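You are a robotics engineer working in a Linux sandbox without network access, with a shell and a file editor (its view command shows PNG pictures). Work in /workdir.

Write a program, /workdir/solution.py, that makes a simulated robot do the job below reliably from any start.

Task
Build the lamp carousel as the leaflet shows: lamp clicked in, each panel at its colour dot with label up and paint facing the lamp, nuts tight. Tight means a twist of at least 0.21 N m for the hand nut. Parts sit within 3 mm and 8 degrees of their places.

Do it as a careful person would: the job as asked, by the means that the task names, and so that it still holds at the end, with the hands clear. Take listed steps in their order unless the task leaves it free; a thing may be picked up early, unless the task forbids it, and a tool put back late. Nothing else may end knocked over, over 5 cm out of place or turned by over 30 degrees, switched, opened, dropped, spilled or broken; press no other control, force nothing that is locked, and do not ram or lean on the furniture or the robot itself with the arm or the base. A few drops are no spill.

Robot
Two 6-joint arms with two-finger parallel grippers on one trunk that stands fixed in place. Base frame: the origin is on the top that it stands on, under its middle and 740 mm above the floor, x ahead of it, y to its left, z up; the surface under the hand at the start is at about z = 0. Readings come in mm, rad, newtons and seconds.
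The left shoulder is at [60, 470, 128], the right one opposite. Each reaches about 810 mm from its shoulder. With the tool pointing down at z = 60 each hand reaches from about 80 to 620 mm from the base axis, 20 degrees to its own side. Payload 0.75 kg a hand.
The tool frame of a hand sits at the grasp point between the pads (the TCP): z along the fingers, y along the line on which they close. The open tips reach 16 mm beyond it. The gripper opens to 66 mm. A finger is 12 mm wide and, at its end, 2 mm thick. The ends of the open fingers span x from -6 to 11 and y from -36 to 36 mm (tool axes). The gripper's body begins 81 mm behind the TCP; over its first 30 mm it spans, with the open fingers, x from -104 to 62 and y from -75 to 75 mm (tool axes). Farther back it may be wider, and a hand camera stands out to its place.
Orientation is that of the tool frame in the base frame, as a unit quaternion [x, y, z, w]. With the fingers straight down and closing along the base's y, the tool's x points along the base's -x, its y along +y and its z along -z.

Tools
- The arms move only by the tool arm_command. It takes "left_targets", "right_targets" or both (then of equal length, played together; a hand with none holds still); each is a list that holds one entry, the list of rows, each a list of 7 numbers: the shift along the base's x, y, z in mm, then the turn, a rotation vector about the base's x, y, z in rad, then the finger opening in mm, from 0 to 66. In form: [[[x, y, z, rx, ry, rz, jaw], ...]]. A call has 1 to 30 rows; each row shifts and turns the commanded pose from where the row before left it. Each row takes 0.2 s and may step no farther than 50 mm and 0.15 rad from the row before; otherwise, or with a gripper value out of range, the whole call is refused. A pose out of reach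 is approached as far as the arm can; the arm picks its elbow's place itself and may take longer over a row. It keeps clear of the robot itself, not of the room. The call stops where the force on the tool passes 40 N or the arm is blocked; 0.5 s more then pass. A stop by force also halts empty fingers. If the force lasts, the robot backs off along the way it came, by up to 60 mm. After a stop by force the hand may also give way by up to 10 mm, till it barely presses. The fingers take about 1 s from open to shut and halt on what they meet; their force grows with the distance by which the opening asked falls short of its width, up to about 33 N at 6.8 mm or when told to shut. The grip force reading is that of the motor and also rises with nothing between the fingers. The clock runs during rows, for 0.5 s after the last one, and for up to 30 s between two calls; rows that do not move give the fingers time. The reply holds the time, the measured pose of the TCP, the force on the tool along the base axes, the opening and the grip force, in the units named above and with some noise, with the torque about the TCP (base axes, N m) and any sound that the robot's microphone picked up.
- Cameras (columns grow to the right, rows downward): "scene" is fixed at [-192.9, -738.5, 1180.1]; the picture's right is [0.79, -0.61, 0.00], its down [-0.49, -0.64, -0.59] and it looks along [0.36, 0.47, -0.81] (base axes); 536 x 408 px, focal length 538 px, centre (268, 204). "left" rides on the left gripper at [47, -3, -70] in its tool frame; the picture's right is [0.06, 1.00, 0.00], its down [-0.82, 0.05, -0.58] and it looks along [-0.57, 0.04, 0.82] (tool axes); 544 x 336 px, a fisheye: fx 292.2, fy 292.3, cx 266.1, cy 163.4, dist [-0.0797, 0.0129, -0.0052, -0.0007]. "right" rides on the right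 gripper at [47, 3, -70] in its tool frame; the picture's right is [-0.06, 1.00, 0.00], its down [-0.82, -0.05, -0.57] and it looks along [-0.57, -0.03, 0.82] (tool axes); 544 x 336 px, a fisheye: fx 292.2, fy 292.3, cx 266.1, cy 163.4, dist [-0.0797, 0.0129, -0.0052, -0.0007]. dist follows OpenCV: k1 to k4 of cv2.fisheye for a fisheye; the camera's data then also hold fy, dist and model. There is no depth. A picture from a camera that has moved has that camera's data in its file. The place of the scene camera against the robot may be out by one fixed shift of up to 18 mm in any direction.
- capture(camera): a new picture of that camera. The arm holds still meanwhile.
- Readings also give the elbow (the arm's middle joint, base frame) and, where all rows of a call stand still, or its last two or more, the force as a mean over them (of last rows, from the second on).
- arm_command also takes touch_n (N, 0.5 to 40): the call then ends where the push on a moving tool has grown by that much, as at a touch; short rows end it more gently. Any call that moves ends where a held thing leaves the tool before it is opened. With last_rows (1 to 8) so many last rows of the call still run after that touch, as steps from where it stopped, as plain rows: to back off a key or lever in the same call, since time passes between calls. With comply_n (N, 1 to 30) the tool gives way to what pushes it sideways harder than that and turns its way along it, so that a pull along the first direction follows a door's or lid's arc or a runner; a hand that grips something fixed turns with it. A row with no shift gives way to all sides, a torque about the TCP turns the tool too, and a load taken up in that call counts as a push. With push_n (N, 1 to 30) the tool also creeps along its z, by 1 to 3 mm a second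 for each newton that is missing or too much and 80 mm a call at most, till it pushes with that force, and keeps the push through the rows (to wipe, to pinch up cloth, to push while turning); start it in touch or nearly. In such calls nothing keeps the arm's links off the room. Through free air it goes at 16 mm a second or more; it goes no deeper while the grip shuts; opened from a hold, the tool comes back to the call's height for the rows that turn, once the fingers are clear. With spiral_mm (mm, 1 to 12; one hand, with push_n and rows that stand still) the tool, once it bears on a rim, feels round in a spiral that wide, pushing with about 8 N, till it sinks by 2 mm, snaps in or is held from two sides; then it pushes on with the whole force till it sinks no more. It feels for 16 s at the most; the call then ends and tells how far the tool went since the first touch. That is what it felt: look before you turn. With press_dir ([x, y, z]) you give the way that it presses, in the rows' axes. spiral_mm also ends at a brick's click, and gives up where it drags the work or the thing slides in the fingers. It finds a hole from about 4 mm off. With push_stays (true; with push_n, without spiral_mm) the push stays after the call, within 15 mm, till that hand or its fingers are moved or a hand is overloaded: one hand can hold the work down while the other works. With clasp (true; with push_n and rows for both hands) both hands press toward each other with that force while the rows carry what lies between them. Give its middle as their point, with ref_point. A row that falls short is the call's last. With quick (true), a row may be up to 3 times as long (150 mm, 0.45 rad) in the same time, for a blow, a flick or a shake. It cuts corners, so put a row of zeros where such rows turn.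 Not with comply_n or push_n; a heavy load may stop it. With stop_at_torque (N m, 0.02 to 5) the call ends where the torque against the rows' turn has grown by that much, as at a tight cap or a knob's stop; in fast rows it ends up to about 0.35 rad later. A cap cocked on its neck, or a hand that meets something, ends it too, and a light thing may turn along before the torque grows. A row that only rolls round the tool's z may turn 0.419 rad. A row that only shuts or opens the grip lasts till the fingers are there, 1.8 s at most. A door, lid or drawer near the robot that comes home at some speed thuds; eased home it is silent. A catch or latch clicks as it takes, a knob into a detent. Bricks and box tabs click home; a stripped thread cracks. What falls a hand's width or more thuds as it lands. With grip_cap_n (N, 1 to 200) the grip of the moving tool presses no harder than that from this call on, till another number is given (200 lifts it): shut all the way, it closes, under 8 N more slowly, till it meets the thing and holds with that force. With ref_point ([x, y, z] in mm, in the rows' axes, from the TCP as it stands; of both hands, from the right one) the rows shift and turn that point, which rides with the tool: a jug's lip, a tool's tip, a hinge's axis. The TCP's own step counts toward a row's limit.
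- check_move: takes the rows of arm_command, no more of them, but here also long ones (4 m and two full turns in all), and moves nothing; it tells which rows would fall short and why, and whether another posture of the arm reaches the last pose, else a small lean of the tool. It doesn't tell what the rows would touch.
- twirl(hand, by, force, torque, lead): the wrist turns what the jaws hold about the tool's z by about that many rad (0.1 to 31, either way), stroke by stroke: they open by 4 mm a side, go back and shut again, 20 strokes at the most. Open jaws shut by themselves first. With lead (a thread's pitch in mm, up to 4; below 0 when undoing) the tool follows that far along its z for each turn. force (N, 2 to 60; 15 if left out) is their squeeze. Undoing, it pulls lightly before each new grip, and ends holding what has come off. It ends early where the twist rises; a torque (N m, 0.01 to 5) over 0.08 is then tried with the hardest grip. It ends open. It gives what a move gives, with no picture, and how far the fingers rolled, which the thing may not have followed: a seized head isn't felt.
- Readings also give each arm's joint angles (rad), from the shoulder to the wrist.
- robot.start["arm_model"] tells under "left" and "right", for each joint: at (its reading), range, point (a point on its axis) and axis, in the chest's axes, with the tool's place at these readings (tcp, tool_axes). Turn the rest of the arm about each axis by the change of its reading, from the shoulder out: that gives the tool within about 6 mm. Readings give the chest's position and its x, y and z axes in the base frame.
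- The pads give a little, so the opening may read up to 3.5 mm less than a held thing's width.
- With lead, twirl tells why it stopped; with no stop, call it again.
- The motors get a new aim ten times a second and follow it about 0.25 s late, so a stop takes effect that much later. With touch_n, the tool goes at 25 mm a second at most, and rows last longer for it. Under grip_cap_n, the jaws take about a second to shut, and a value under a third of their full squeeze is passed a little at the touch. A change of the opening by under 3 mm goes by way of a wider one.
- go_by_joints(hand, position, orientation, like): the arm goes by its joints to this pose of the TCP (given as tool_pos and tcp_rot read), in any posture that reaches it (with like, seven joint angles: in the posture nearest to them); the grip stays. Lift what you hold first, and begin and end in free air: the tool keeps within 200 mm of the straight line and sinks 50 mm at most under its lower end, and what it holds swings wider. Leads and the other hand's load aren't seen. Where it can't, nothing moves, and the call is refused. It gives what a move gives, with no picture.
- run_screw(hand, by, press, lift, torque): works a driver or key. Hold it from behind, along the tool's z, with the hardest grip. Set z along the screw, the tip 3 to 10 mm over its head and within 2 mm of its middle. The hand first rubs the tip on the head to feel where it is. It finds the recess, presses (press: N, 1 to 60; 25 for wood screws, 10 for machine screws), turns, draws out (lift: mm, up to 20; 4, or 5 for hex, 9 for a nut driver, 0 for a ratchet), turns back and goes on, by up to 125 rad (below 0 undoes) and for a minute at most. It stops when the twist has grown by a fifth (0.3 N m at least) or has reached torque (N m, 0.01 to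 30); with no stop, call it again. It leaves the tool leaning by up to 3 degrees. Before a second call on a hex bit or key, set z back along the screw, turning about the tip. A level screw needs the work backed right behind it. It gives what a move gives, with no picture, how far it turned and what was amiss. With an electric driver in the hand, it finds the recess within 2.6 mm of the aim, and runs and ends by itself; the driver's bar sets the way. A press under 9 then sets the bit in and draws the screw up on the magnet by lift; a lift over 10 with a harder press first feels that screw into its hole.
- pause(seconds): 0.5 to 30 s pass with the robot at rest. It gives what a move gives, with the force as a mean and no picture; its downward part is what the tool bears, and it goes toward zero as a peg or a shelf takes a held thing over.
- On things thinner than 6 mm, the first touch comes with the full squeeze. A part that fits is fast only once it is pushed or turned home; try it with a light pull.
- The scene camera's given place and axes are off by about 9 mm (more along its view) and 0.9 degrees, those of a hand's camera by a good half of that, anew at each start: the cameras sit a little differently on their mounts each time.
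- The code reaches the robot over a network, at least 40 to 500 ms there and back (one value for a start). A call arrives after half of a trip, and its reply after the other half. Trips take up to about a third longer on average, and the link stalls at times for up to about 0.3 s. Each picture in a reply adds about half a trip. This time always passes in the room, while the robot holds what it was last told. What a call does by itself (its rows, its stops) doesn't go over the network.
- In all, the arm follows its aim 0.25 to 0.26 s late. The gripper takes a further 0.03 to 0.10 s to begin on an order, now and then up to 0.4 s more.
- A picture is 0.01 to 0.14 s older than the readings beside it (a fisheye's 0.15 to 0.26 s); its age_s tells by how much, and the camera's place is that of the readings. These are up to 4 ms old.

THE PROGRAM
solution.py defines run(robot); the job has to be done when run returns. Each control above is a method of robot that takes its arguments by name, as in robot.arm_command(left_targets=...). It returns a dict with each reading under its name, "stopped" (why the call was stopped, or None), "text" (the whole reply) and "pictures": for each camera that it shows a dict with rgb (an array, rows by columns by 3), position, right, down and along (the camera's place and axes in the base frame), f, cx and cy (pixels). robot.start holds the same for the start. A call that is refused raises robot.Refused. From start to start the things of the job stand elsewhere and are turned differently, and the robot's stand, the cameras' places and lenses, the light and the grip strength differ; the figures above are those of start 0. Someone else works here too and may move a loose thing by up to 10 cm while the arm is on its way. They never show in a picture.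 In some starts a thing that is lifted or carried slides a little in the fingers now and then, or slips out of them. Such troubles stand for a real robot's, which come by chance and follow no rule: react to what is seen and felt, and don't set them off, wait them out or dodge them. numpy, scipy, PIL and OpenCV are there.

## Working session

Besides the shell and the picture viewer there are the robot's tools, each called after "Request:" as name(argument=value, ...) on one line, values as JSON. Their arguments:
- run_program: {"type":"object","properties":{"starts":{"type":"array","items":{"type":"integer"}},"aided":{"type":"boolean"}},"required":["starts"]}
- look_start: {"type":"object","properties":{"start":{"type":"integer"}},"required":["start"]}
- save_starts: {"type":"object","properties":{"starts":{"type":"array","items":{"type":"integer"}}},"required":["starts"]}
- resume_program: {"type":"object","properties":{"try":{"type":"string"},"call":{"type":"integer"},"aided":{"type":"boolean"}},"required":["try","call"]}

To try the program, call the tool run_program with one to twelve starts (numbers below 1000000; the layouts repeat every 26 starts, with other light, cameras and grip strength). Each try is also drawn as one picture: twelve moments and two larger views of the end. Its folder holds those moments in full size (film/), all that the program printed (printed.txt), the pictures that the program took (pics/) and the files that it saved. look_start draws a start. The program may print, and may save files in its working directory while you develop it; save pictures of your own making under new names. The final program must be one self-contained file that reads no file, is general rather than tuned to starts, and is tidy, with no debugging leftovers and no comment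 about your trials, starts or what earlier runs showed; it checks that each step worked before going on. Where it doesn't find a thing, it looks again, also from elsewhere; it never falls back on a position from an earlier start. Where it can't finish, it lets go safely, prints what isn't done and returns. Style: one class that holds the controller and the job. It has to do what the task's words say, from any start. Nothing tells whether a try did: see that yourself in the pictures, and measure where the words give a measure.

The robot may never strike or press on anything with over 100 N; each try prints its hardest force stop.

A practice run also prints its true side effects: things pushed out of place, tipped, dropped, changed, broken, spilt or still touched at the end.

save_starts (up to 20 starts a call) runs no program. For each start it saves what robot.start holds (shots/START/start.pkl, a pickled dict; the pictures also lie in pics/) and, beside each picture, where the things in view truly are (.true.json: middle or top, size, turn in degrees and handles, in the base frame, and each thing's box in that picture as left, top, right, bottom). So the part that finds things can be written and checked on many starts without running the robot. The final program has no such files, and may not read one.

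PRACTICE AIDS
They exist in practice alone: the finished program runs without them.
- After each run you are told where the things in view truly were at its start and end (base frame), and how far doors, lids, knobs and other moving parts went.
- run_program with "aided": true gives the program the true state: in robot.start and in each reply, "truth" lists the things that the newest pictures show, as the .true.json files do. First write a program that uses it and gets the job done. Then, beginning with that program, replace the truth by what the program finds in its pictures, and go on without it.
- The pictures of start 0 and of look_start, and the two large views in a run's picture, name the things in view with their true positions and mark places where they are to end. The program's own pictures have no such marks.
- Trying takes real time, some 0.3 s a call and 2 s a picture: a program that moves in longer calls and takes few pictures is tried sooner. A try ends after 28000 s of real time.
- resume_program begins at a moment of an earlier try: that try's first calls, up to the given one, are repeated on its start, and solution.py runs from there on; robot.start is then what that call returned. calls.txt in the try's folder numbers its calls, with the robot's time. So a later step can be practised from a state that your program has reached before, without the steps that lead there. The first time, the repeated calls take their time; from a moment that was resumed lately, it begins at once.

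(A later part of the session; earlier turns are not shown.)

```bash
cd /workdir; cat src/c_parts.py
```

```text
# ---------------------------------------------------------------- the parts
# A part's frame lies at the middle of its underside. The base's x points to the yellow dot, a panel's x out of its back.

PLATE, HUB_TOP, SOCKET_TOP, HOLDER_TOP, ROD_TOP, ROD_CIRCLE, PAINT_TOP = 16.0, 24.0, 30.0, 32.0, 153.0, 93.0, 100.0
SLOTS = {colour: spin(2, k * 60 * DEG) @ shift(78, 0, PLATE) for k, colour in enumerate(HUES)}
RODS = [spin(2, angle * DEG) @ shift(ROD_CIRCLE, 0, 0) for angle in (30, 150, 270)]
DOT = np.array([18., 0, 0])
ALL_TURNS = spin(2, np.arange(24) * 15 * DEG)
SHEET = spin(1, 30 * DEG)
HOLDER = box((-5.45, 5.45), (-28.9, 28.9), (0, HOLDER_TOP - PLATE))
RACK_SLOTS = [shift(x, y, 8) for x, y in product((-38, 38), (62, 0, -62))]
RACK_PEGS = [shift(0, y, 6) for y in (78, 26, -26, -78)]
SOLIDS = {
    "base": [drum(107, 0, PLATE), drum(20, PLATE, HUB_TOP), drum(11.75, PLATE, SOCKET_TOP),
             *copies(SLOTS.values(), HOLDER), *copies(RODS, drum(4, PLATE, ROD_TOP))],
    "leaflet": [box((0, 190), (-212, 212), (0, 3)), *placed(SHEET, [box((-6, 12), (-216, 216), (0, 305))])],
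    "panel rack": [box((-57, 57), (-91, 91), (0, 8)), *copies(RACK_SLOTS, HOLDER)],
    "lamp rack": [box((-25, 25), (-102, 102), (0, 6)), *placed(RACK_PEGS[0], [drum(9, 0, 14)]), *copies(RACK_PEGS[1:], drum(4, 0, 30))],
    "ring stand": [box((-104, 104), (-8, 8), (0, 14)), box((-8, 8), (-104, 104), (0, 14))],
    "lamp": [drum(3, 0, 126), drum(7, 14, 110)],
    "narrow tube": [drum(15, 0, 114)],
    "wide tube": [drum(23.5, 0, 114)],
    "lid": [drum(20, 0, 7), drum(25, 7, 17)],
    "panel": [box((-1.5, 1.5), (-25, 25), (0, 120))],
    "spacer": [drum(7, 0, 122)],
    "ring": copies(spin(2, np.arange(12) * 30 * DEG), box((66, 102), (-20, 20), (0, 6))),
    "nut": [drum(7.3, 0, 5), drum(13, 5, 16)],
}


def base_edges(eye):
    out = [rim(107, PLATE, "not mat", 72), rim(11.75, SOCKET_TOP, "light", 24), rim(-4.1, SOCKET_TOP - 1, "light", 12),
           end_arc(eye, 19.9, HUB_TOP, 1, "dark", 30)]
    for slot in SLOTS.values():
        local = apply(inverse(slot), eye)
        holder = box_outline(local, HOLDER, "dark", 5)
        edges = [holder[holder[:, 2] > 4], rim(8.25, 0, "vivid", 16, DOT[:2])]
        for side in (-1, 1):
            if -side * local[0] > -0.3 * local[2] and abs(local[0]) < 0.9 * local[2]:
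                edges.append(line((side * 2.6, -22, 13.9), (side * 2.6, 22, 13.9), side * X, "dark", 8))
        out.append(moved(slot, np.vstack(edges)))
    return np.vstack(out)


def panel_rack_edges(eye):
    return box_outline(eye, SOLIDS["panel rack"][0], "dark", 5)


def lamp_rack_edges(eye):
    return box_outline(eye, SOLIDS["lamp rack"][0], "dark", 5)


def lamp_edges(eye):
    return np.vstack([flanks(eye, 2.9, 111, 124, "warm", 6), end_arc(eye, 2.3, 125.7, 1, "warm", 10),
                      flanks(eye, 3.8, 2, 13, "warm", 8), end_arc(eye, 2.8, 0, -1, "warm", 12),
                      flanks(eye, 5.6, 28, 92, ("not mat", "light"), 20),
                      drum_outline(eye, 6.8, 93.5, 109.3, EITHER, 14, 5), drum_outline(eye, 6.8, 14.7, 26.5, EITHER, 14, 5)])


def narrow_tube_edges(eye):
    return drum_outline(eye, 14.7, 0, 114, "glassy", 40, 26)


def wide_tube_edges(eye):
    return drum_outline(eye, 23.5, 0, 114, "warm", 48, 26)


def lid_edges(eye):
    face = rim(-15, 0, EITHER, 40) if eye[2] < 0 else end_arc(eye, 4.4, 16, -1, "dark", 16)
    return np.vstack([drum_outline(eye, 24.8, 7.3, 16.8, ("light", "dull"), 60, 3), face])


def panel_edges(eye):
    edges = box_outline(eye, SOLIDS["panel"][0], EITHER, 4, creases=True)
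    if eye[0] > -0.2 * length(eye - 60 * Z):
        return edges
    corners, paint = np.array([(-1.5, -25, 0), (-1.5, 25, 0), (-1.5, 25, PAINT_TOP), (-1.5, -25, PAINT_TOP)]), ("vivid", "dark")
    return np.vstack([edges[edges[:, 2] > PAINT_TOP + 2], *(line(corners[k - 1], corners[k], way, paint, count) for k, way, count in
                                                  zip(range(4), (-Y, -Z, Y, Z), (24, 12, 24, 12)))])


def spacer_edges(eye):
    return drum_outline(eye, 7, 0, 122, "blue", 24, 28)


def ring_edges(eye):
    inner = rim(-66, 6, "red", 60)
    inner[facing(inner, eye), 2] = 0
    return np.vstack([drum_outline(eye, 104, 0, 6, "red", 90, 0), inner, *(rim(-5, 5, "red", 14, rod[:2, 3]) for rod in RODS)])


def nut_edges(eye):
    """The outline of the star-shaped knob, and of its collar when seen from the side."""
    star, out = spin(2, np.arange(16) * np.pi / 8)[:, :3, 0] * np.tile((14, 11.8), 8)[:, None], []
    for start, end in zip(star, np.roll(star, -1, 0)):
        up = -1 if (eye @ unit(start + end) > 13) == (eye[2] > 16) else 1
        level = (10.5 + 5.5 * up) * Z
        out.append(line(start + level, end + level, unit(np.cross(end - start, Z)) + 0.3 * up * Z, "dark", 3, 0.2))
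    bearings, elevation = wrapped(heading(star - eye) - heading(-eye)), np.arctan2(abs(eye[2] - 10), length(eye[:2]))
    if elevation < 75 * DEG:
        out += [line(tip + 5 * Z, tip + 16 * Z, unit(tip), "dark", 6, 0.15) for tip in star[[bearings.argmin(), bearings.argmax()]]]
    if elevation < 35 * DEG:
        out += [flanks(eye, 7.3, 0, 4, "dark", 3), end_arc(eye, 7.3, 0, -1, "dark", 20)]
    return np.vstack(out)


def finger_edges(opening):
    out = []
    for side in (-1, 1):
        back, front, far, side_low, side_high = np.array(
            [(-2, -0.08, 16), (7.8, -0.04, 16), (-20.6, 5.1, -35), (7.8, 1.9, 16), (18.9, 26.3, -40)]) * (1, side, 1) + side * opening / 2 * Y
        out += [line(back, far, -X, "dark", 24), line(back, front, Z, "dark", 8, 0.2), line(side_low, side_high, (1, 0.3 * side, 0.3), "dark", 20)]
    return np.vstack(out)


EDGES = {"base": base_edges, "panel rack": panel_rack_edges, "lamp rack": lamp_rack_edges, "lamp": lamp_edges,
         "narrow tube": narrow_tube_edges, "wide tube": wide_tube_edges, "lid": lid_edges, "panel": panel_edges,
         "spacer": spacer_edges, "ring": ring_edges, "nut": nut_edges}


def circles(radii, heights, count=12):
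    return np.vstack([rim(radius, height, "light", count)[:, :3] for radius, height in product(radii, heights)])


def lattice(xs, ys, zs):
    return np.array(list(product(xs, ys, zs)), float)


def fringe(x, y, z):
    """Points round a rectangle."""
    return np.vstack([lattice((-x, x), np.linspace(-y, y, 14), [z]), lattice(np.linspace(-x, x, int(14 * x / y)), (-y, y), [z])])


# By what a thing is first found: groups of points that show a tint, and the turns that have to be tried.
MARKS = {
    "base": ([("white", circles((35, 55, 100), [PLATE])), ("mat", circles([118], [0], 36)),
              ("black", np.vstack([apply(slot, lattice([0], (-22, -8, 8, 22), [12])) for slot in SLOTS.values()]))], (0, 60, 4)),
    "leaflet": ([("white", apply(SHEET, np.vstack([lattice([0], np.linspace(-200, 200, 15), [12]), lattice([0], (-202, 202), range(30, 160, 20))]))),
                 ("mat", np.vstack([lattice([-10], np.linspace(-200, 200, 15), [0]), lattice(range(0, 70, 10), (-222, 222), [0])]))], (-40, 40, 2)),
    "panel rack": ([("black", fringe(51, 85, 8)), ("mat", fringe(67, 101, 0))], (0, 180, 3)),
    "lamp rack": ([("black", fringe(19, 96, 6)), ("mat", fringe(35, 112, 0)), ("blue", lattice([0], (-78, -26, 26), (40, 70, 100))),
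                   ("black", lattice((-18, 18), (66, 80, 94), [6])), ("mat", lattice((-15, 0, 15), (-114, -130), [0]))], (0, 360, 3)),
    "ring": ([("red", circles((72, 98), [6], 18)), ("mat", circles([116], [0], 24))], (0, 1, 1)),
    "ring stand": ([(tint, np.vstack(apply(ALL_TURNS[::6], lattice((35, 45, 55), (-aside, aside), [12])))) for tint, aside in (("black", 5), ("mat", 16))], (0, 90, 3)),
    "narrow tube": ([("glassy", circles([9], (12, 40, 72, 104), 6)), ("mat", circles([24], [0]))], (0, 1, 1)),
    "wide tube": ([("amber", circles([16], (12, 40, 72, 104), 6)), ("mat", circles([33], [0]))], (0, 1, 1)),
    "lid": ([("white", circles((12, 20), [16])), ("mat", circles([36], [0]))], (0, 1, 1)),
    "nut": ([("black", circles([8], [12], 8)), ("mat", circles([23], [4]))], (0, 1, 1)),
}
TINT_OF = {"base": "pale", "leaflet": "motley", "panel rack": "black", "lamp rack": "black", "ring stand": "black", "lamp": "pale",
           "narrow tube": "glassy", "wide tube": "amber", "lid": "pale", "panel": "pale", "spacer": "blue", "ring": "red", "nut": "black"}
MIDDLE = {"lamp": 60, "narrow tube": 57, "wide tube": 57, "lid": 12, "panel": 60, "spacer": 61, "ring": 3, "nut": 10.5}
EITHER_WAY_UP, SQUAT = ("narrow tube", "wide tube", "spacer", "ring"), ("lid", "nut")
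ATTITUDES = np.array([spin(2, yaw * DEG) @ spin(1, lean * DEG) for lean in range(0, 181, 45)
                      for yaw in (range(0, 360, 45) if lean % 180 else (0, 15, 30))])
PANEL_CORNERS = np.array([(0, -25, -60), (0, 25, -60), (0, 25, 60), (0, -25, 60)])
PANEL_BORDER = np.vstack([np.linspace(PANEL_CORNERS[k - 1], PANEL_CORNERS[k], count, endpoint=False) for k, count in enumerate((10, 5, 10, 5))])


def flips_about(middle):
    """A part as it is, and turned upside down about this height."""
    return shift(0, 0, middle) @ spin(0, np.array([0, np.pi])) @ shift(0, 0, -middle)


def tumbled(kind, aside, turn):
    """Doubt about a part that may lie in any way."""
    about = adjoint(shift(0, 0, MIDDLE[kind]))
    small = 3 if kind in SQUAT else 1
    return about @ spread(aside, aside, aside, small * turn, small * turn, {"panel": turn, "nut": 0.2, "ring": turn}.get(kind, 1e-4)) @ about.T


ROBOT_SOLIDS = [drum(55, 0, 60), drum(38, 0, 120), *placed(shift(0, 0, 100) @ spin(1, -18 * DEG), [drum(30, 0, 700)]),
                *(solid for place in SHOULDER.values() for solid in placed(shift(*place[:2], 0), [drum(112, 0, 22), drum(76, 0, 190)]))]


# ---------------------------------------------------------------- how the parts are held

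PINCH, HOVER = np.array([2.0, 0, 10.0]), 45
SHIFTED = spread(5, 5, 0.02, 1e-4, 1e-4, 0.05)
LEANS = np.array([0, 8, 16, 24, 32, 40, 50, -10, -20, -30, -40]) * DEG


def steepness(tools):
    """Above zero where a tool points down enough. High above the table it may lie level."""
    return np.clip((tools[..., 2, 3] - 240) / 100, -0.4, 0.15) - tools[..., 2, 2]


def grips(places, yaws=(0,), leans=LEANS):
    """Tool poses in a part's frame that pinch it at one of these places."""
    return np.array([place @ pointing(yaw, lean) @ pose(place=-PINCH) for place, yaw, lean in product(places, yaws, leans)])


def holding(width, gap, force, options, turns=ALL_TURNS):
    """How wide a part is in the fingers, the gap on each side before they shut, and the turns that leave it alike."""
    return Record(width=width, opening=min(66, width + 2 * gap), force=force, grips=options, turns=turns)


ACROSS = (90 * DEG, -90 * DEG)
HOLDS = {
    "lamp": holding(14, 10, 200, grips([shift(0, 0, 101)])),
    "narrow tube": holding(30, 10, 20, grips([shift(0, 0, 100)])),
    "wide tube": holding(47, 10, 20, grips([shift(0, 0, 100)])),
    "lid": holding(50, 8, 20, grips([shift(0, 0, 12)])),
    "panel": holding(3, 10, 200, grips([shift(0, y, 108) for y in (0, -10, 10)], ACROSS), ALL_TURNS[:1]),
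    "spacer": holding(14, 6, 200, grips([shift(0, 0, 106)])),
    "ring": holding(38, 10, 200, grips(ALL_TURNS @ shift(85, 0, 2), ACROSS, LEANS[[0, 2, 4, 8]]), ALL_TURNS[::8]),
    "nut": holding(26, 9, 200, grips([shift(-1, 0, 11)], leans=np.array([0, 4, 8, 12, 16, 24, 32, 42, -12, -24]) * DEG)),
}


@lru_cache(maxsize=None)
def any_holds(kind):
    """Every way to pinch a part that keeps it clear of the palm. The lamp is only held by its caps."""
    usual, leans = HOLDS[kind], np.arange(-180, 180, 15) * DEG
    heights = {"lamp": (21, 101), "lid": [12], "nut": [11], "ring": [2]}.get(kind, np.linspace(14, 2 * MIDDLE[kind] - 14, 5))
    ways = [(usual.width, grips(shift(0, 0, heights), heading(ALL_TURNS[:, :3, 0]), leans))]
    if kind == "panel":
        by_edges = [grips(shift(0, 0, heights), (roll, roll + np.pi), leans) @ shift(0, 0, 25 * abs(roll)) for roll in (0, -0.17, 0.17, -0.35, 0.35)]
        ways = [(50, np.vstack(by_edges)), (3, grips(pose(place=lattice([0], (-13, 0, 13), heights)), ACROSS, leans))]
    elif kind == "ring":
        ways = [(usual.width, usual.grips)]
    return [holding(width, 8, usual.force, options[hand_gaps(options, width, SOLIDS[kind], False) > 8]) for width, options in ways]


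# A nut runs down its rod by this many rad. The wrist's axis meets the pads at SPINDLE, and the hand sweeps SWEEP round it.
THREAD_START, LEAD, RUN_DOWN, TIGHT = 151.6, 1.25 / (2 * np.pi), 38.0, 0.21
SPINDLE, SWEEP = np.array([1.0, 0, 10.0]), [drum(75, -84, -43), drum(124, -160, -79), drum(42, -245, -105)]


# Where a part that has caught on its opening is tried next.
FEELERS = np.array([(0, 0), (0, 0), (0, 0), (0.8, 0), (-0.8, 0), (0, 0), (0, 1), (0, -1), (0, 0), (1.5, 1), (-1.5, -1), (1.5, -1), (-1.5, 1)])


def seat_on(parent, local, *gates, lean=np.inf, slack=0):
    """A place for a part: the heights at which it passes an opening on its way down, and how far the tool may lean.

    Where a part has fallen, the fingertips may meet the table up to slack before they are fully round it.
    """
    return Record(parent=parent, local=local, gates=gates, lean=lean, slack=slack)


# ---------------------------------------------------------------- the table

CELL = 4.0
TABLE = (250, -70), (370, 560)
ROOM_WALLS = [box((640, 1000), (-900, 900), (0, 200))]
UNSEEN_WALLS = ROOM_WALLS + [box((-150, 640), (-640, 430), (0, 156)), box((470, 640), (-340, 220), (0, 275))]
# Where a hand looks over the table from, round after round: x, y to its own side, turn towards the middle and lean.
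OVERLOOKS = (((230, 430, 90, -10), (120, 300, 20, -5), (300, 180, 70, 0), (330, 260, 150, -10)),
             ((400, 400, 40, -5), (60, 230, 80, 0), (180, 130, 10, -5), (260, 420, -40, -10)),
             ((330, 330, 0, -15), (40, 260, 0, 10), (380, 260, 110, -15), (200, 250, 120, -10)))

STANDS_ALONE = ("narrow tube", "wide tube", "lid", "nut")
STEPS = ["lamp", "narrow tube", "wide tube", "lid", "blue panel", "yellow panel", "red panel", "orange panel", "green panel",
         "purple panel", *["spacer"] * 3, "ring", *["nut"] * 3]
```

```bash
cd /workdir; cat src/d_core.py
```

```text
class Builder:
    """Keeps track of the arms and the parts, moves the arms, and does the job."""

    def __init__(self, robot):
        self.robot, self.rng = robot, np.random.default_rng(0)
        self.cov, self.things, self.arms = np.zeros((0, 0)), [], {}
        self.walls, self.base, self.stand, self.move, self.reply = UNSEEN_WALLS, None, None, None, robot.start
        self.clicked, self.fell_at, self.unseen, self.idling, self.misfits, self.to_do = False, None, 0, [], [], list(STEPS)
        for side in SHOULDER:
            tool = self.tool_reading(robot.start, side)
            joints = solve_joints(side, tool)[0]
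            arm = self.arms[side] = Record(
                kind="hand", name=side, index=self.new_states(ARM_SIGMA), errors=np.zeros(24), joints=joints, command=tool,
                in_step=False, lag=np.zeros(6), opening=robot.start[side + "_width"], jaw=66.0, held=None, hold=None, mat=MAT,
                mount=inverse(tool) @ self.camera_reading(robot.start["pictures"][side]))
            arm.camera = Record(kind="camera", parent=arm, local=arm.mount, index=self.new_states(MOUNT_SIGMA))
        self.left, self.right = self.arms.values()

    # ------------------------------------------------------------ what is believed

    def new_states(self, sigma):
        count = len(self.cov)
        self.cov = np.pad(self.cov, (0, len(sigma)))
        self.cov[count:, count:] = np.diag(np.square(sigma))
        return slice(count, len(self.cov))

    def add(self, kind, local, sigma, parent=None, name=None):
        thing = Record(kind=kind, name=name or kind, parent=parent, local=local, index=self.new_states(sigma))
        self.things.append(thing)
        return thing

    def assume(self, thing, parent, local, sigma):
        """Forgets what was known of a thing's pose and gives it a new one."""
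        thing.parent, thing.local = parent, local
        self.cov[thing.index] = self.cov[:, thing.index] = 0
        self.loosen(thing, spread(*sigma))

    def loosen(self, thing, doubt):
        self.cov[thing.index, thing.index] += doubt

    def attach(self, thing, parent):
        """Lets a thing ride with another one from now on."""
        frame, slopes = self.frame(thing), self.relative_slopes(thing, parent)
        thing.parent, thing.local = parent, inverse(self.frame(parent)) @ frame
        self.cov[thing.index] = slopes @ self.cov
        self.cov[:, thing.index] = self.cov @ slopes.T

    def frame(self, thing):
        if thing is None:
            return np.eye(4)
        if thing.kind == "hand":
            return chain(thing.name, thing.joints, thing.errors)[-1]
        return self.frame(thing.parent) @ thing.local

    def relative(self, thing, other):
        return inverse(self.frame(other)) @ self.frame(thing)

    def slopes(self, thing):
        """How each error in the filter twists a thing, in the robot's base frame."""
        if thing is None:
            return np.zeros((6, len(self.cov)))
        if thing.kind == "hand":
            frames, out = chain(thing.name, thing.joints, thing.errors), self.slopes(None)
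            out[:, thing.index] = np.hstack([adjoint(frames[0]), joint_twists(frames), adjoint(frames[2])[:, :3],
                                             adjoint(frames[3])[:, :3], adjoint(frames[7])])
            return out
        out = self.slopes(thing.parent)
        out[:, thing.index] += adjoint(self.frame(thing))
        return out

    def relative_slopes(self, thing, other):
        return adjoint(inverse(self.frame(thing))) @ (self.slopes(thing) - self.slopes(other))

    def doubt(self, thing, other):
        """The covariance of a thing's pose against another's, in the thing's axes."""
        slopes = self.relative_slopes(thing, other)
        out = slopes @ self.cov @ slopes.T
        return (out + out.T) / 2 + np.diag(np.repeat([0.1, 0.001], 3) ** 2)

    def correct(self, thing, other, twist, news):
        """Takes in a finding, with information news, that has moved a thing by this twist against another."""
        prior, goal = self.doubt(thing, other), self.relative(thing, other) @ from_twist(twist)
        gain = np.linalg.solve(prior, self.relative_slopes(thing, other) @ self.cov).T
        for share in (1, 0.7):
            change = gain @ to_twist(inverse(self.relative(thing, other)) @ goal) * share
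            for arm in self.arms.values():
                arm.errors = arm.errors + change[arm.index]
            for each in self.things + [self.left.camera, self.right.camera]:
                each.local = each.local @ from_twist(change[each.index])
            if length(twist[3:]) < 0.01:
                break
        self.cov -= gain @ (prior - np.linalg.inv(np.linalg.inv(prior) + news)) @ gain.T
        self.cov = (self.cov + self.cov.T) / 2

    def constrain(self, thing, other, twist, slopes, sigma):
        """Takes in that these measures of a thing's twist against another should come out as those of the twist given."""
        weighted = np.atleast_2d(slopes) / np.reshape(sigma, (-1, 1))
        news = weighted.T @ weighted
        self.correct(thing, other, np.linalg.solve(np.linalg.inv(self.doubt(thing, other)) + news, news @ twist), news)

    def solids(self, skip=(), cameras=False):
        """Everything that takes up room, in the base frame; for cameras, everything that hides something."""
        out = [] if cameras else ROBOT_SOLIDS + self.walls
        for thing in self.things:
            if not any(thing is each for each in skip):
                out += placed(self.frame(thing), SOLIDS[thing.kind])
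        for arm in self.arms.values():
            if not any(arm is each for each in skip):
                frames = chain(arm.name, arm.joints, arm.errors)
                out += placed(frames[7], hand_solids(arm.opening) + finger_solids(arm.opening)) + placed(frames[3], [drum(48, -40, 340)])
        return out

    # ------------------------------------------------------------ seeing

    @staticmethod
    def camera_reading(picture):
        axes = np.array([picture["right"], picture["down"], picture["along"]]).T
        return pose(Rotation.from_matrix(axes).as_matrix(), picture["position"])

    def snap(self, arm):
        """A picture from a hand's camera, with the fingers masked."""
        picture = self.robot.capture(camera=arm.name)["pictures"][arm.name]
        arm.joints = solve_joints(arm.name, self.camera_reading(picture) @ inverse(arm.mount))[0]
        return self.prepare(arm, picture)

    def prepare(self, arm, picture):
        arm.mat = mat_colour(picture["rgb"], arm.mat)
        shot = develop(picture, arm.mat)
        shot.arm, shot.joints = arm, [each.joints for each in self.arms.values()]
        if arm.held is None and arm.opening > 15:
            self.see(shot, arm, 0.6)
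        shot.free &= ~self.finger_mask(shot, arm.opening)
        if arm.opening > 60:
            arm.window = Record(lens=picture, free=shot.free)
        return shot

    def finger_mask(self, shot, opening):
        mask, back = np.zeros(shot.free.shape, np.uint8), inverse(shot.arm.camera.local)
        for side in (-1, 1):
            corners = np.array([(-28, 7.2, -55), (-11.3, 2.5, -9.5), (-2, 0, 16), (7.8, 0, 16), (7.8, 1.9, 16), (13.4, 14.1, -12), (17.5, 23.3, -33)])
            outline = project(shot.lens, apply(back, (corners + opening / 2 * Y) * (1, side, 1)))
            border = shot.lens["cx"] + side * 400
            cv2.fillPoly(mask, [np.round(np.vstack([outline, (border, outline[-1, 1] - 28), (border, 500)])).astype(np.int32)], 1)
        return cv2.dilate(mask, np.ones((9, 9), np.uint8)) > 0

    def visible_edges(self, thing, camera, others):
        """The edges of a thing that a camera at this pose would have in its line of sight."""
        frame = self.frame(thing)
        eye = apply(inverse(frame), camera[:3, 3])
        edges = EDGES[thing.kind](eye)
        own = hidden(eye, edges[:, :3], SOLIDS[thing.kind], -2.2)
        return edges[~(own | hidden(camera[:3, 3], apply(frame, edges[:, :3]), others, 0.8))]

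    def match(self, shot, thing, slack=0):
        """The best match of a thing's edges in a picture, or None if too little of it is in view."""
        camera = shot.arm.camera
        frame, prior = self.relative(thing, camera), self.doubt(thing, camera) + slack
        if thing.kind == "hand":
            edges = finger_edges(thing.opening)
        else:
            edges = self.visible_edges(thing, self.frame(camera), self.solids((thing, shot.arm), cameras=True))
        edges = edges[in_view(shot, project(shot.lens, apply(frame, edges[:, :3])))]
        if len(edges) < 12:
            return None
        tries = [fine_match(shot, edges, frame, prior, twist, (3, 2, 2)) for twist in rough_matches(shot, edges, frame, prior, self.rng)]
        best = max(tries, key=lambda found: found.score)
        best.edges = edges
        return best

    def see(self, shot, thing, least=0.5, slack=None):
        """Corrects the filter by a thing in a picture, allowing for the slack if it fits much better so.

        Tells whether it was found, or None if too little of it is in view.
        """
        found = self.match(shot, thing)
        if found is None:
            return None
        if slack is not None and (found.share < 0.7 or found.surprise > 14):
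            wider = self.match(shot, thing, slack)
            if wider.share > least + 0.05 and wider.surprise < 16 and wider.score > found.score + 7:
                self.loosen(thing, slack)
                found = wider
        if found.share < least or found.surprise > 30:
            return False if len(found.edges) > 25 else None
        self.correct(thing, shot.arm.camera, found.twist, found.news)
        return True

    # ------------------------------------------------------------ moving

    @staticmethod
    def tool_reading(reply, side):
        return pose(Rotation.from_quat(reply[side + "_tcp_rot"]).as_matrix(), reply[side + "_tool_pos"])

    def read(self, reply):
        self.reply = reply
        self.clicked |= any(sound in str(reply.get("heard")) for sound in ("snap", "click"))
        for arm in self.arms.values():
            arm.opening = reply[arm.name + "_width"]
            self.set_joints(arm, solve_joints(arm.name, self.tool_reading(reply, arm.name))[0])

    def set_joints(self, arm, joints):
        """The farther an arm has moved, the less is known of its remaining error."""
        travel, arm.joints = length((joints - arm.joints) * (1.5, 1.5, 1, 1, 1, 0.4)), joints
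        if travel > 0.004:
            keep, drift = np.exp(-0.02 - travel / 0.6), slice(arm.index.start + DRIFT.start, arm.index.stop)
            arm.errors[DRIFT] *= keep
            self.cov[drift] *= keep
            self.cov[:, drift] *= keep
            self.cov[drift, drift] += np.diag(ARM_SIGMA[DRIFT] ** 2) * (1 - keep ** 2)

    def send(self, arm, commands, free=True, **options):
        """Commands a hand through these poses. In free air the outcome teaches how the joints lag."""
        rows = []
        for command in commands:
            last = rows[-1] if rows else arm.command
            twist = to_twist(inverse(last) @ within_reach(arm.name, command))
            count = 1 + int(max(length(twist[:3]) / 48, length(twist[3:]) / 0.145))
            rows += [last @ from_twist(twist * (k + 1) / count) for k in range(count)]
        for first in range(0, len(rows), 30):
            path, steps = [arm.command], []
            for row in rows[first:first + 30]:
                # The robot adds up rounded steps, so the same is done here.
                way = (row - path[-1])[:3, 3].round(1)
                turn = Rotation.from_matrix(row[:3, :3] @ path[-1][:3, :3].T).as_rotvec(degrees=True).round(2) * DEG
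                path.append(pose(Rotation.from_rotvec(turn).as_matrix() @ path[-1][:3, :3], path[-1][:3, 3] + way))
                steps.append([*way.tolist(), *turn.tolist(), arm.jaw])
            before, arm.command = arm.joints, path[-1]
            self.read(self.robot.arm_command(**{arm.name + "_targets": [steps]}, **options))
            if self.reply["stopped"] or any("out of reach" in key for key in self.reply):
                self.lose_commands()
                if arm.held and "left the tool" in str(self.reply["stopped"]):
                    self.lose(arm)
                raise RuntimeError(f"the {arm.name} arm stopped: {self.reply['stopped'] or 'out of reach'}")
            self.learn_lag(arm, before, solve_joints(arm.name, np.array(path))[0], np.array(steps)[:, 3:6].any(), free)

    def learn_lag(self, arm, joints, aims, turned, free):
        """Each joint trails its aim by its sag and its friction; what that doesn't explain is kept for the next short move."""
        sag, friction = trailing(arm.name, aims)
        arm.lag = arm.lag * (0 if turned else 0.83)
        for rest, width in zip(aims[1:] - sag[1:] - arm.lag, friction[1:]):
            joints = np.clip(joints, rest - width, rest + width)
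        arm.lag += 0.6 * free * (joints - arm.joints)

    def lose_commands(self):
        """After a stop the robot's commands are the poses that it measured then, which are only roughly known."""
        for arm in self.arms.values():
            arm.command, arm.in_step = chain(arm.name, arm.joints + 0.5 * trailing(arm.name, arm.joints)[0])[-1], False

    def regain_command(self, arm):
        """Gives the robot its command as a whole pose, so that it is known again. The hand has to be in free air."""
        try:
            self.read(self.robot.go_by_joints(hand=arm.name, position=arm.command[:3, 3].tolist(),
                                              orientation=Rotation.from_matrix(arm.command[:3, :3]).as_quat().tolist()))
        except self.robot.Refused:
            return
        arm.in_step = not self.reply["stopped"]

    def slide(self, arm, way, point=(0, 0, 0), pace=12.0, free=True):
        """Shifts a point of the tool frame along a straight line."""
        count = max(2, int(np.ceil(length(way) / pace)))
        self.trace(arm, np.outer(np.arange(1, count + 1) / count, way), point, free)

    def trace(self, arm, offsets, point, free):
        """Leads a point of the tool frame through these offsets, without turning, making up for the joints' friction."""
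        command, joints, commands = arm.command, arm.joints, []
        for target in apply(self.frame(arm), point) + offsets:
            frames = chain(arm.name, joints, arm.errors)
            place, twists = apply(frames[-1], point), joint_twists(frames)
            effect = twists[:3] + np.cross(twists[3:].T, place).T
            step, (sag, friction) = target - place, trailing(arm.name, joints)
            for _ in range(2):
                command = pose(place=step) @ command
                aims = solve_joints(arm.name, pose(place=np.vstack([np.zeros(3), 0.01 * np.eye(3)])) @ command)[0]
                rest, slope = aims[0] - sag - 0.83 * arm.lag - joints, (aims[1:] - aims[0]).T / 0.01
                step = np.zeros(3)
                for _ in range(60):
                    lead = rest + slope @ step
                    change = lead - np.clip(lead, -friction, friction)
                    miss = target - place - effect @ change
                    if miss @ miss < 0.1 ** 2:
                        break
                    step = np.clip(step + 0.7 * miss, -20, 20)
            command, joints = pose(place=step) @ command, joints + change
            commands.append(command)
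        self.send(arm, commands + [command], free)

    def push(self, arm, way, pace=3.0):
        """Shifts only the command, so that the arm presses with about a newton for each mm that it can't follow."""
        count = max(1, int(np.ceil(length(way) / pace)))
        self.send(arm, [pose(place=way * (k + 1) / count) @ arm.command for k in range(count)], free=False)

    def settle(self, arm, goal, point=(0, 0, 0), within=0.5, tries=5):
        """Brings a point of the tool frame to a place. The height counts less."""
        for _ in range(tries):
            miss = goal - apply(self.frame(arm), point)
            if length(miss * (1, 1, 0.3)) < within:
                break
            self.slide(arm, miss, point)

    def set_jaw(self, arm, jaw, force=200):
        arm.jaw = float(np.clip(jaw, 0, 66))
        self.send(arm, [arm.command], free=False, grip_cap_n=force)

    def joints_for(self, arm, tools):
        """The joint readings at which the hand truly has these poses, and how far from its limits the arm is then."""
        guess = tools
        for _ in range(3):
            joints = solve_joints(arm.name, guess)[0]
            guess = tools @ inverse(chain(arm.name, joints, arm.errors)[-1]) @ chain(arm.name, joints)[-1]
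        joints, stretch = solve_joints(arm.name, guess)
        return joints, np.minimum(stretch - 4, 100 * np.minimum(joints - JOINT_LOW, JOINT_HIGH - joints).min(-1))

    def room(self, arm, joints, solids, opening=None, load=None):
        """The least gap between a hand, with its forearm and the balls that it carries, and the solids."""
        opening = max(arm.jaw, arm.opening * bool(arm.held)) if opening is None else opening
        own = np.vstack([finger_balls(opening), balls(hand_solids(opening))] + ([] if load is None else [load]))
        frames = chain(arm.name, joints, arm.errors)
        centres = np.concatenate([apply(frames[7], own[:, :3]), apply(frames[3], np.outer((150, 200, 250, 300), Z))], -2)
        return clearance(centres, np.r_[own[:, 3], [45] * 4], solids)

    def travel(self, arm, tool, optional=False):
        """Takes a hand to a pose through free air, around whatever is in the way. Tells whether there was a way."""
        if not arm.in_step and self.room(arm, arm.joints, self.solids((arm, arm.held))) > 15:
            self.regain_command(arm)
        goal, margin = self.joints_for(arm, tool)
        path = self.route(arm, arm.joints, goal) if margin > -3 else None
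        if path is None:
            if optional:
                return False
            self.misfits.append((arm.name, tool))
            raise RuntimeError(f"the {arm.name} arm has no free way")
        steps = []
        for a, b in zip(path, path[1:]):
            fine = np.linspace(a, b, 60)
            tools = chain(arm.name, fine)[-1]
            turns = Rotation.from_matrix(tools[1:, :3, :3] @ np.swapaxes(tools[:-1, :3, :3], 1, 2)).magnitude()
            effort = np.r_[0, np.cumsum(np.maximum(length(np.diff(tools[:, :3, 3], axis=0)) / 30, turns / 0.1))] + np.arange(60) * 1e-6
            count = int(effort[-1]) + 3
            done = np.cumsum(np.minimum(1, (np.minimum(np.arange(count), np.arange(count)[::-1]) + 1) / 2.5))
            leg = np.interp(done / done[-1] * effort[-1], effort, np.linspace(0, 1, 60))[:, None] * (b - a) + a
            sag, friction = trailing(arm.name, leg)
            steps.append(leg + sag + friction * np.clip((b - a) / 0.004, -1, 1))
        self.send(arm, chain(arm.name, np.vstack(steps + [steps[-1][-1:]]))[-1])
        return True

    def route(self, arm, start, goal):
        """A chain of free straight legs in joint space, found by growing a tree of legs from each end."""
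        solids = self.solids((arm, arm.held))
        load = balls(placed(arm.held.local, SOLIDS[arm.held.kind])) if arm.held else None
        ends, weights = np.array([start, goal]), np.array([550, 500, 400, 250, 250, 90])
        end_tools, end_room = chain(arm.name, ends, arm.errors)[-1], self.room(arm, ends, solids, load=load)

        def free_share(a, b):
            """How much of a leg keeps the margin, which is narrower near the ends."""
            shares = np.linspace(0, 1, int(length((a - b) * weights) / 9) + 3)[1:]
            for part in np.array_split(shares, 1 + len(shares) // 16):
                joints = a + part[:, None] * (b - a)
                tools = chain(arm.name, joints, arm.errors)[-1]
                away = length((tools[:, None, :3, 3] - end_tools[:, :3, 3]) * (1, 1, 0.15))
                need = np.minimum(margin, (end_room - 1.5 + margin / 130 * away).min(1))
                clear = (self.room(arm, joints, solids, load=load) > need) & (steepness(tools) > -0.1)
                if not clear.all():
                    return max(part[clear.argmin()] - 2 * shares[0], 0)
            return 1

        def grow(tree, target):
            path = min(tree, key=lambda each: length((each[-1] - target) * weights))
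            share = free_share(path[-1], target)
            if share > 0:
                path = path + [path[-1] + share * (target - path[-1])]
                tree.append(path)
            return path, share

        def shortened(path):
            for k in range(len(path) - 2, 0, -1):
                if free_share(path[k - 1], path[k + 1]) == 1:
                    del path[k]
            return path

        for margin, count in ((22, 80), (12, 160), (6, 400)):
            if free_share(start, goal) == 1:
                return ends
            trees = [[start]], [[goal]]
            for k, target in enumerate(self.waypoints(arm, ends, count)):
                path = grow(trees[k % 2], target)[0]
                rest, share = grow(trees[1 - k % 2], path[-1])
                if share == 1:
                    path = shortened(shortened(path + rest[-2::-1]))
                    return path[::-1] if k % 2 else path
        return None

    def waypoints(self, arm, ends, count):
        """Postures to try on the way: above and behind each of the two ends in turn, then random ones."""
        lifts = [shift(0, 0, up) @ chain(arm.name, ends)[-1] @ shift(0, 0, -back) for up, back in ((30, 0), (70, 0), (120, 0), (0, 60), (170, 0))]
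        share, size = np.clip(self.rng.uniform(-0.7, 1.7, (count, 1)), 0, 1), self.rng.uniform(0.2, 1, (count, 1))
        tools = chain(arm.name, ends[0] + share * (ends[1] - ends[0]))[-1]
        inward = unit((SHOULDER[arm.name] - tools[:, :3, 3]) * (1, 1, 0))
        offsets = size * (self.rng.normal(size=(count, 3)) * 70 + 190 * Z + inward * self.rng.uniform(-40, 200, (count, 1)))
        joints = solve_joints(arm.name, np.vstack([*lifts, pose(place=offsets) @ tools]))[0]
        joints[-count:] += size * self.rng.normal(size=(count, 6)) * (0, 0, 0, 0.2, 0.25, 0.3)
        return np.clip(joints, np.maximum(JOINT_LOW, (-9, -9, 0.55, -9, -9, -9)), JOINT_HIGH)
```

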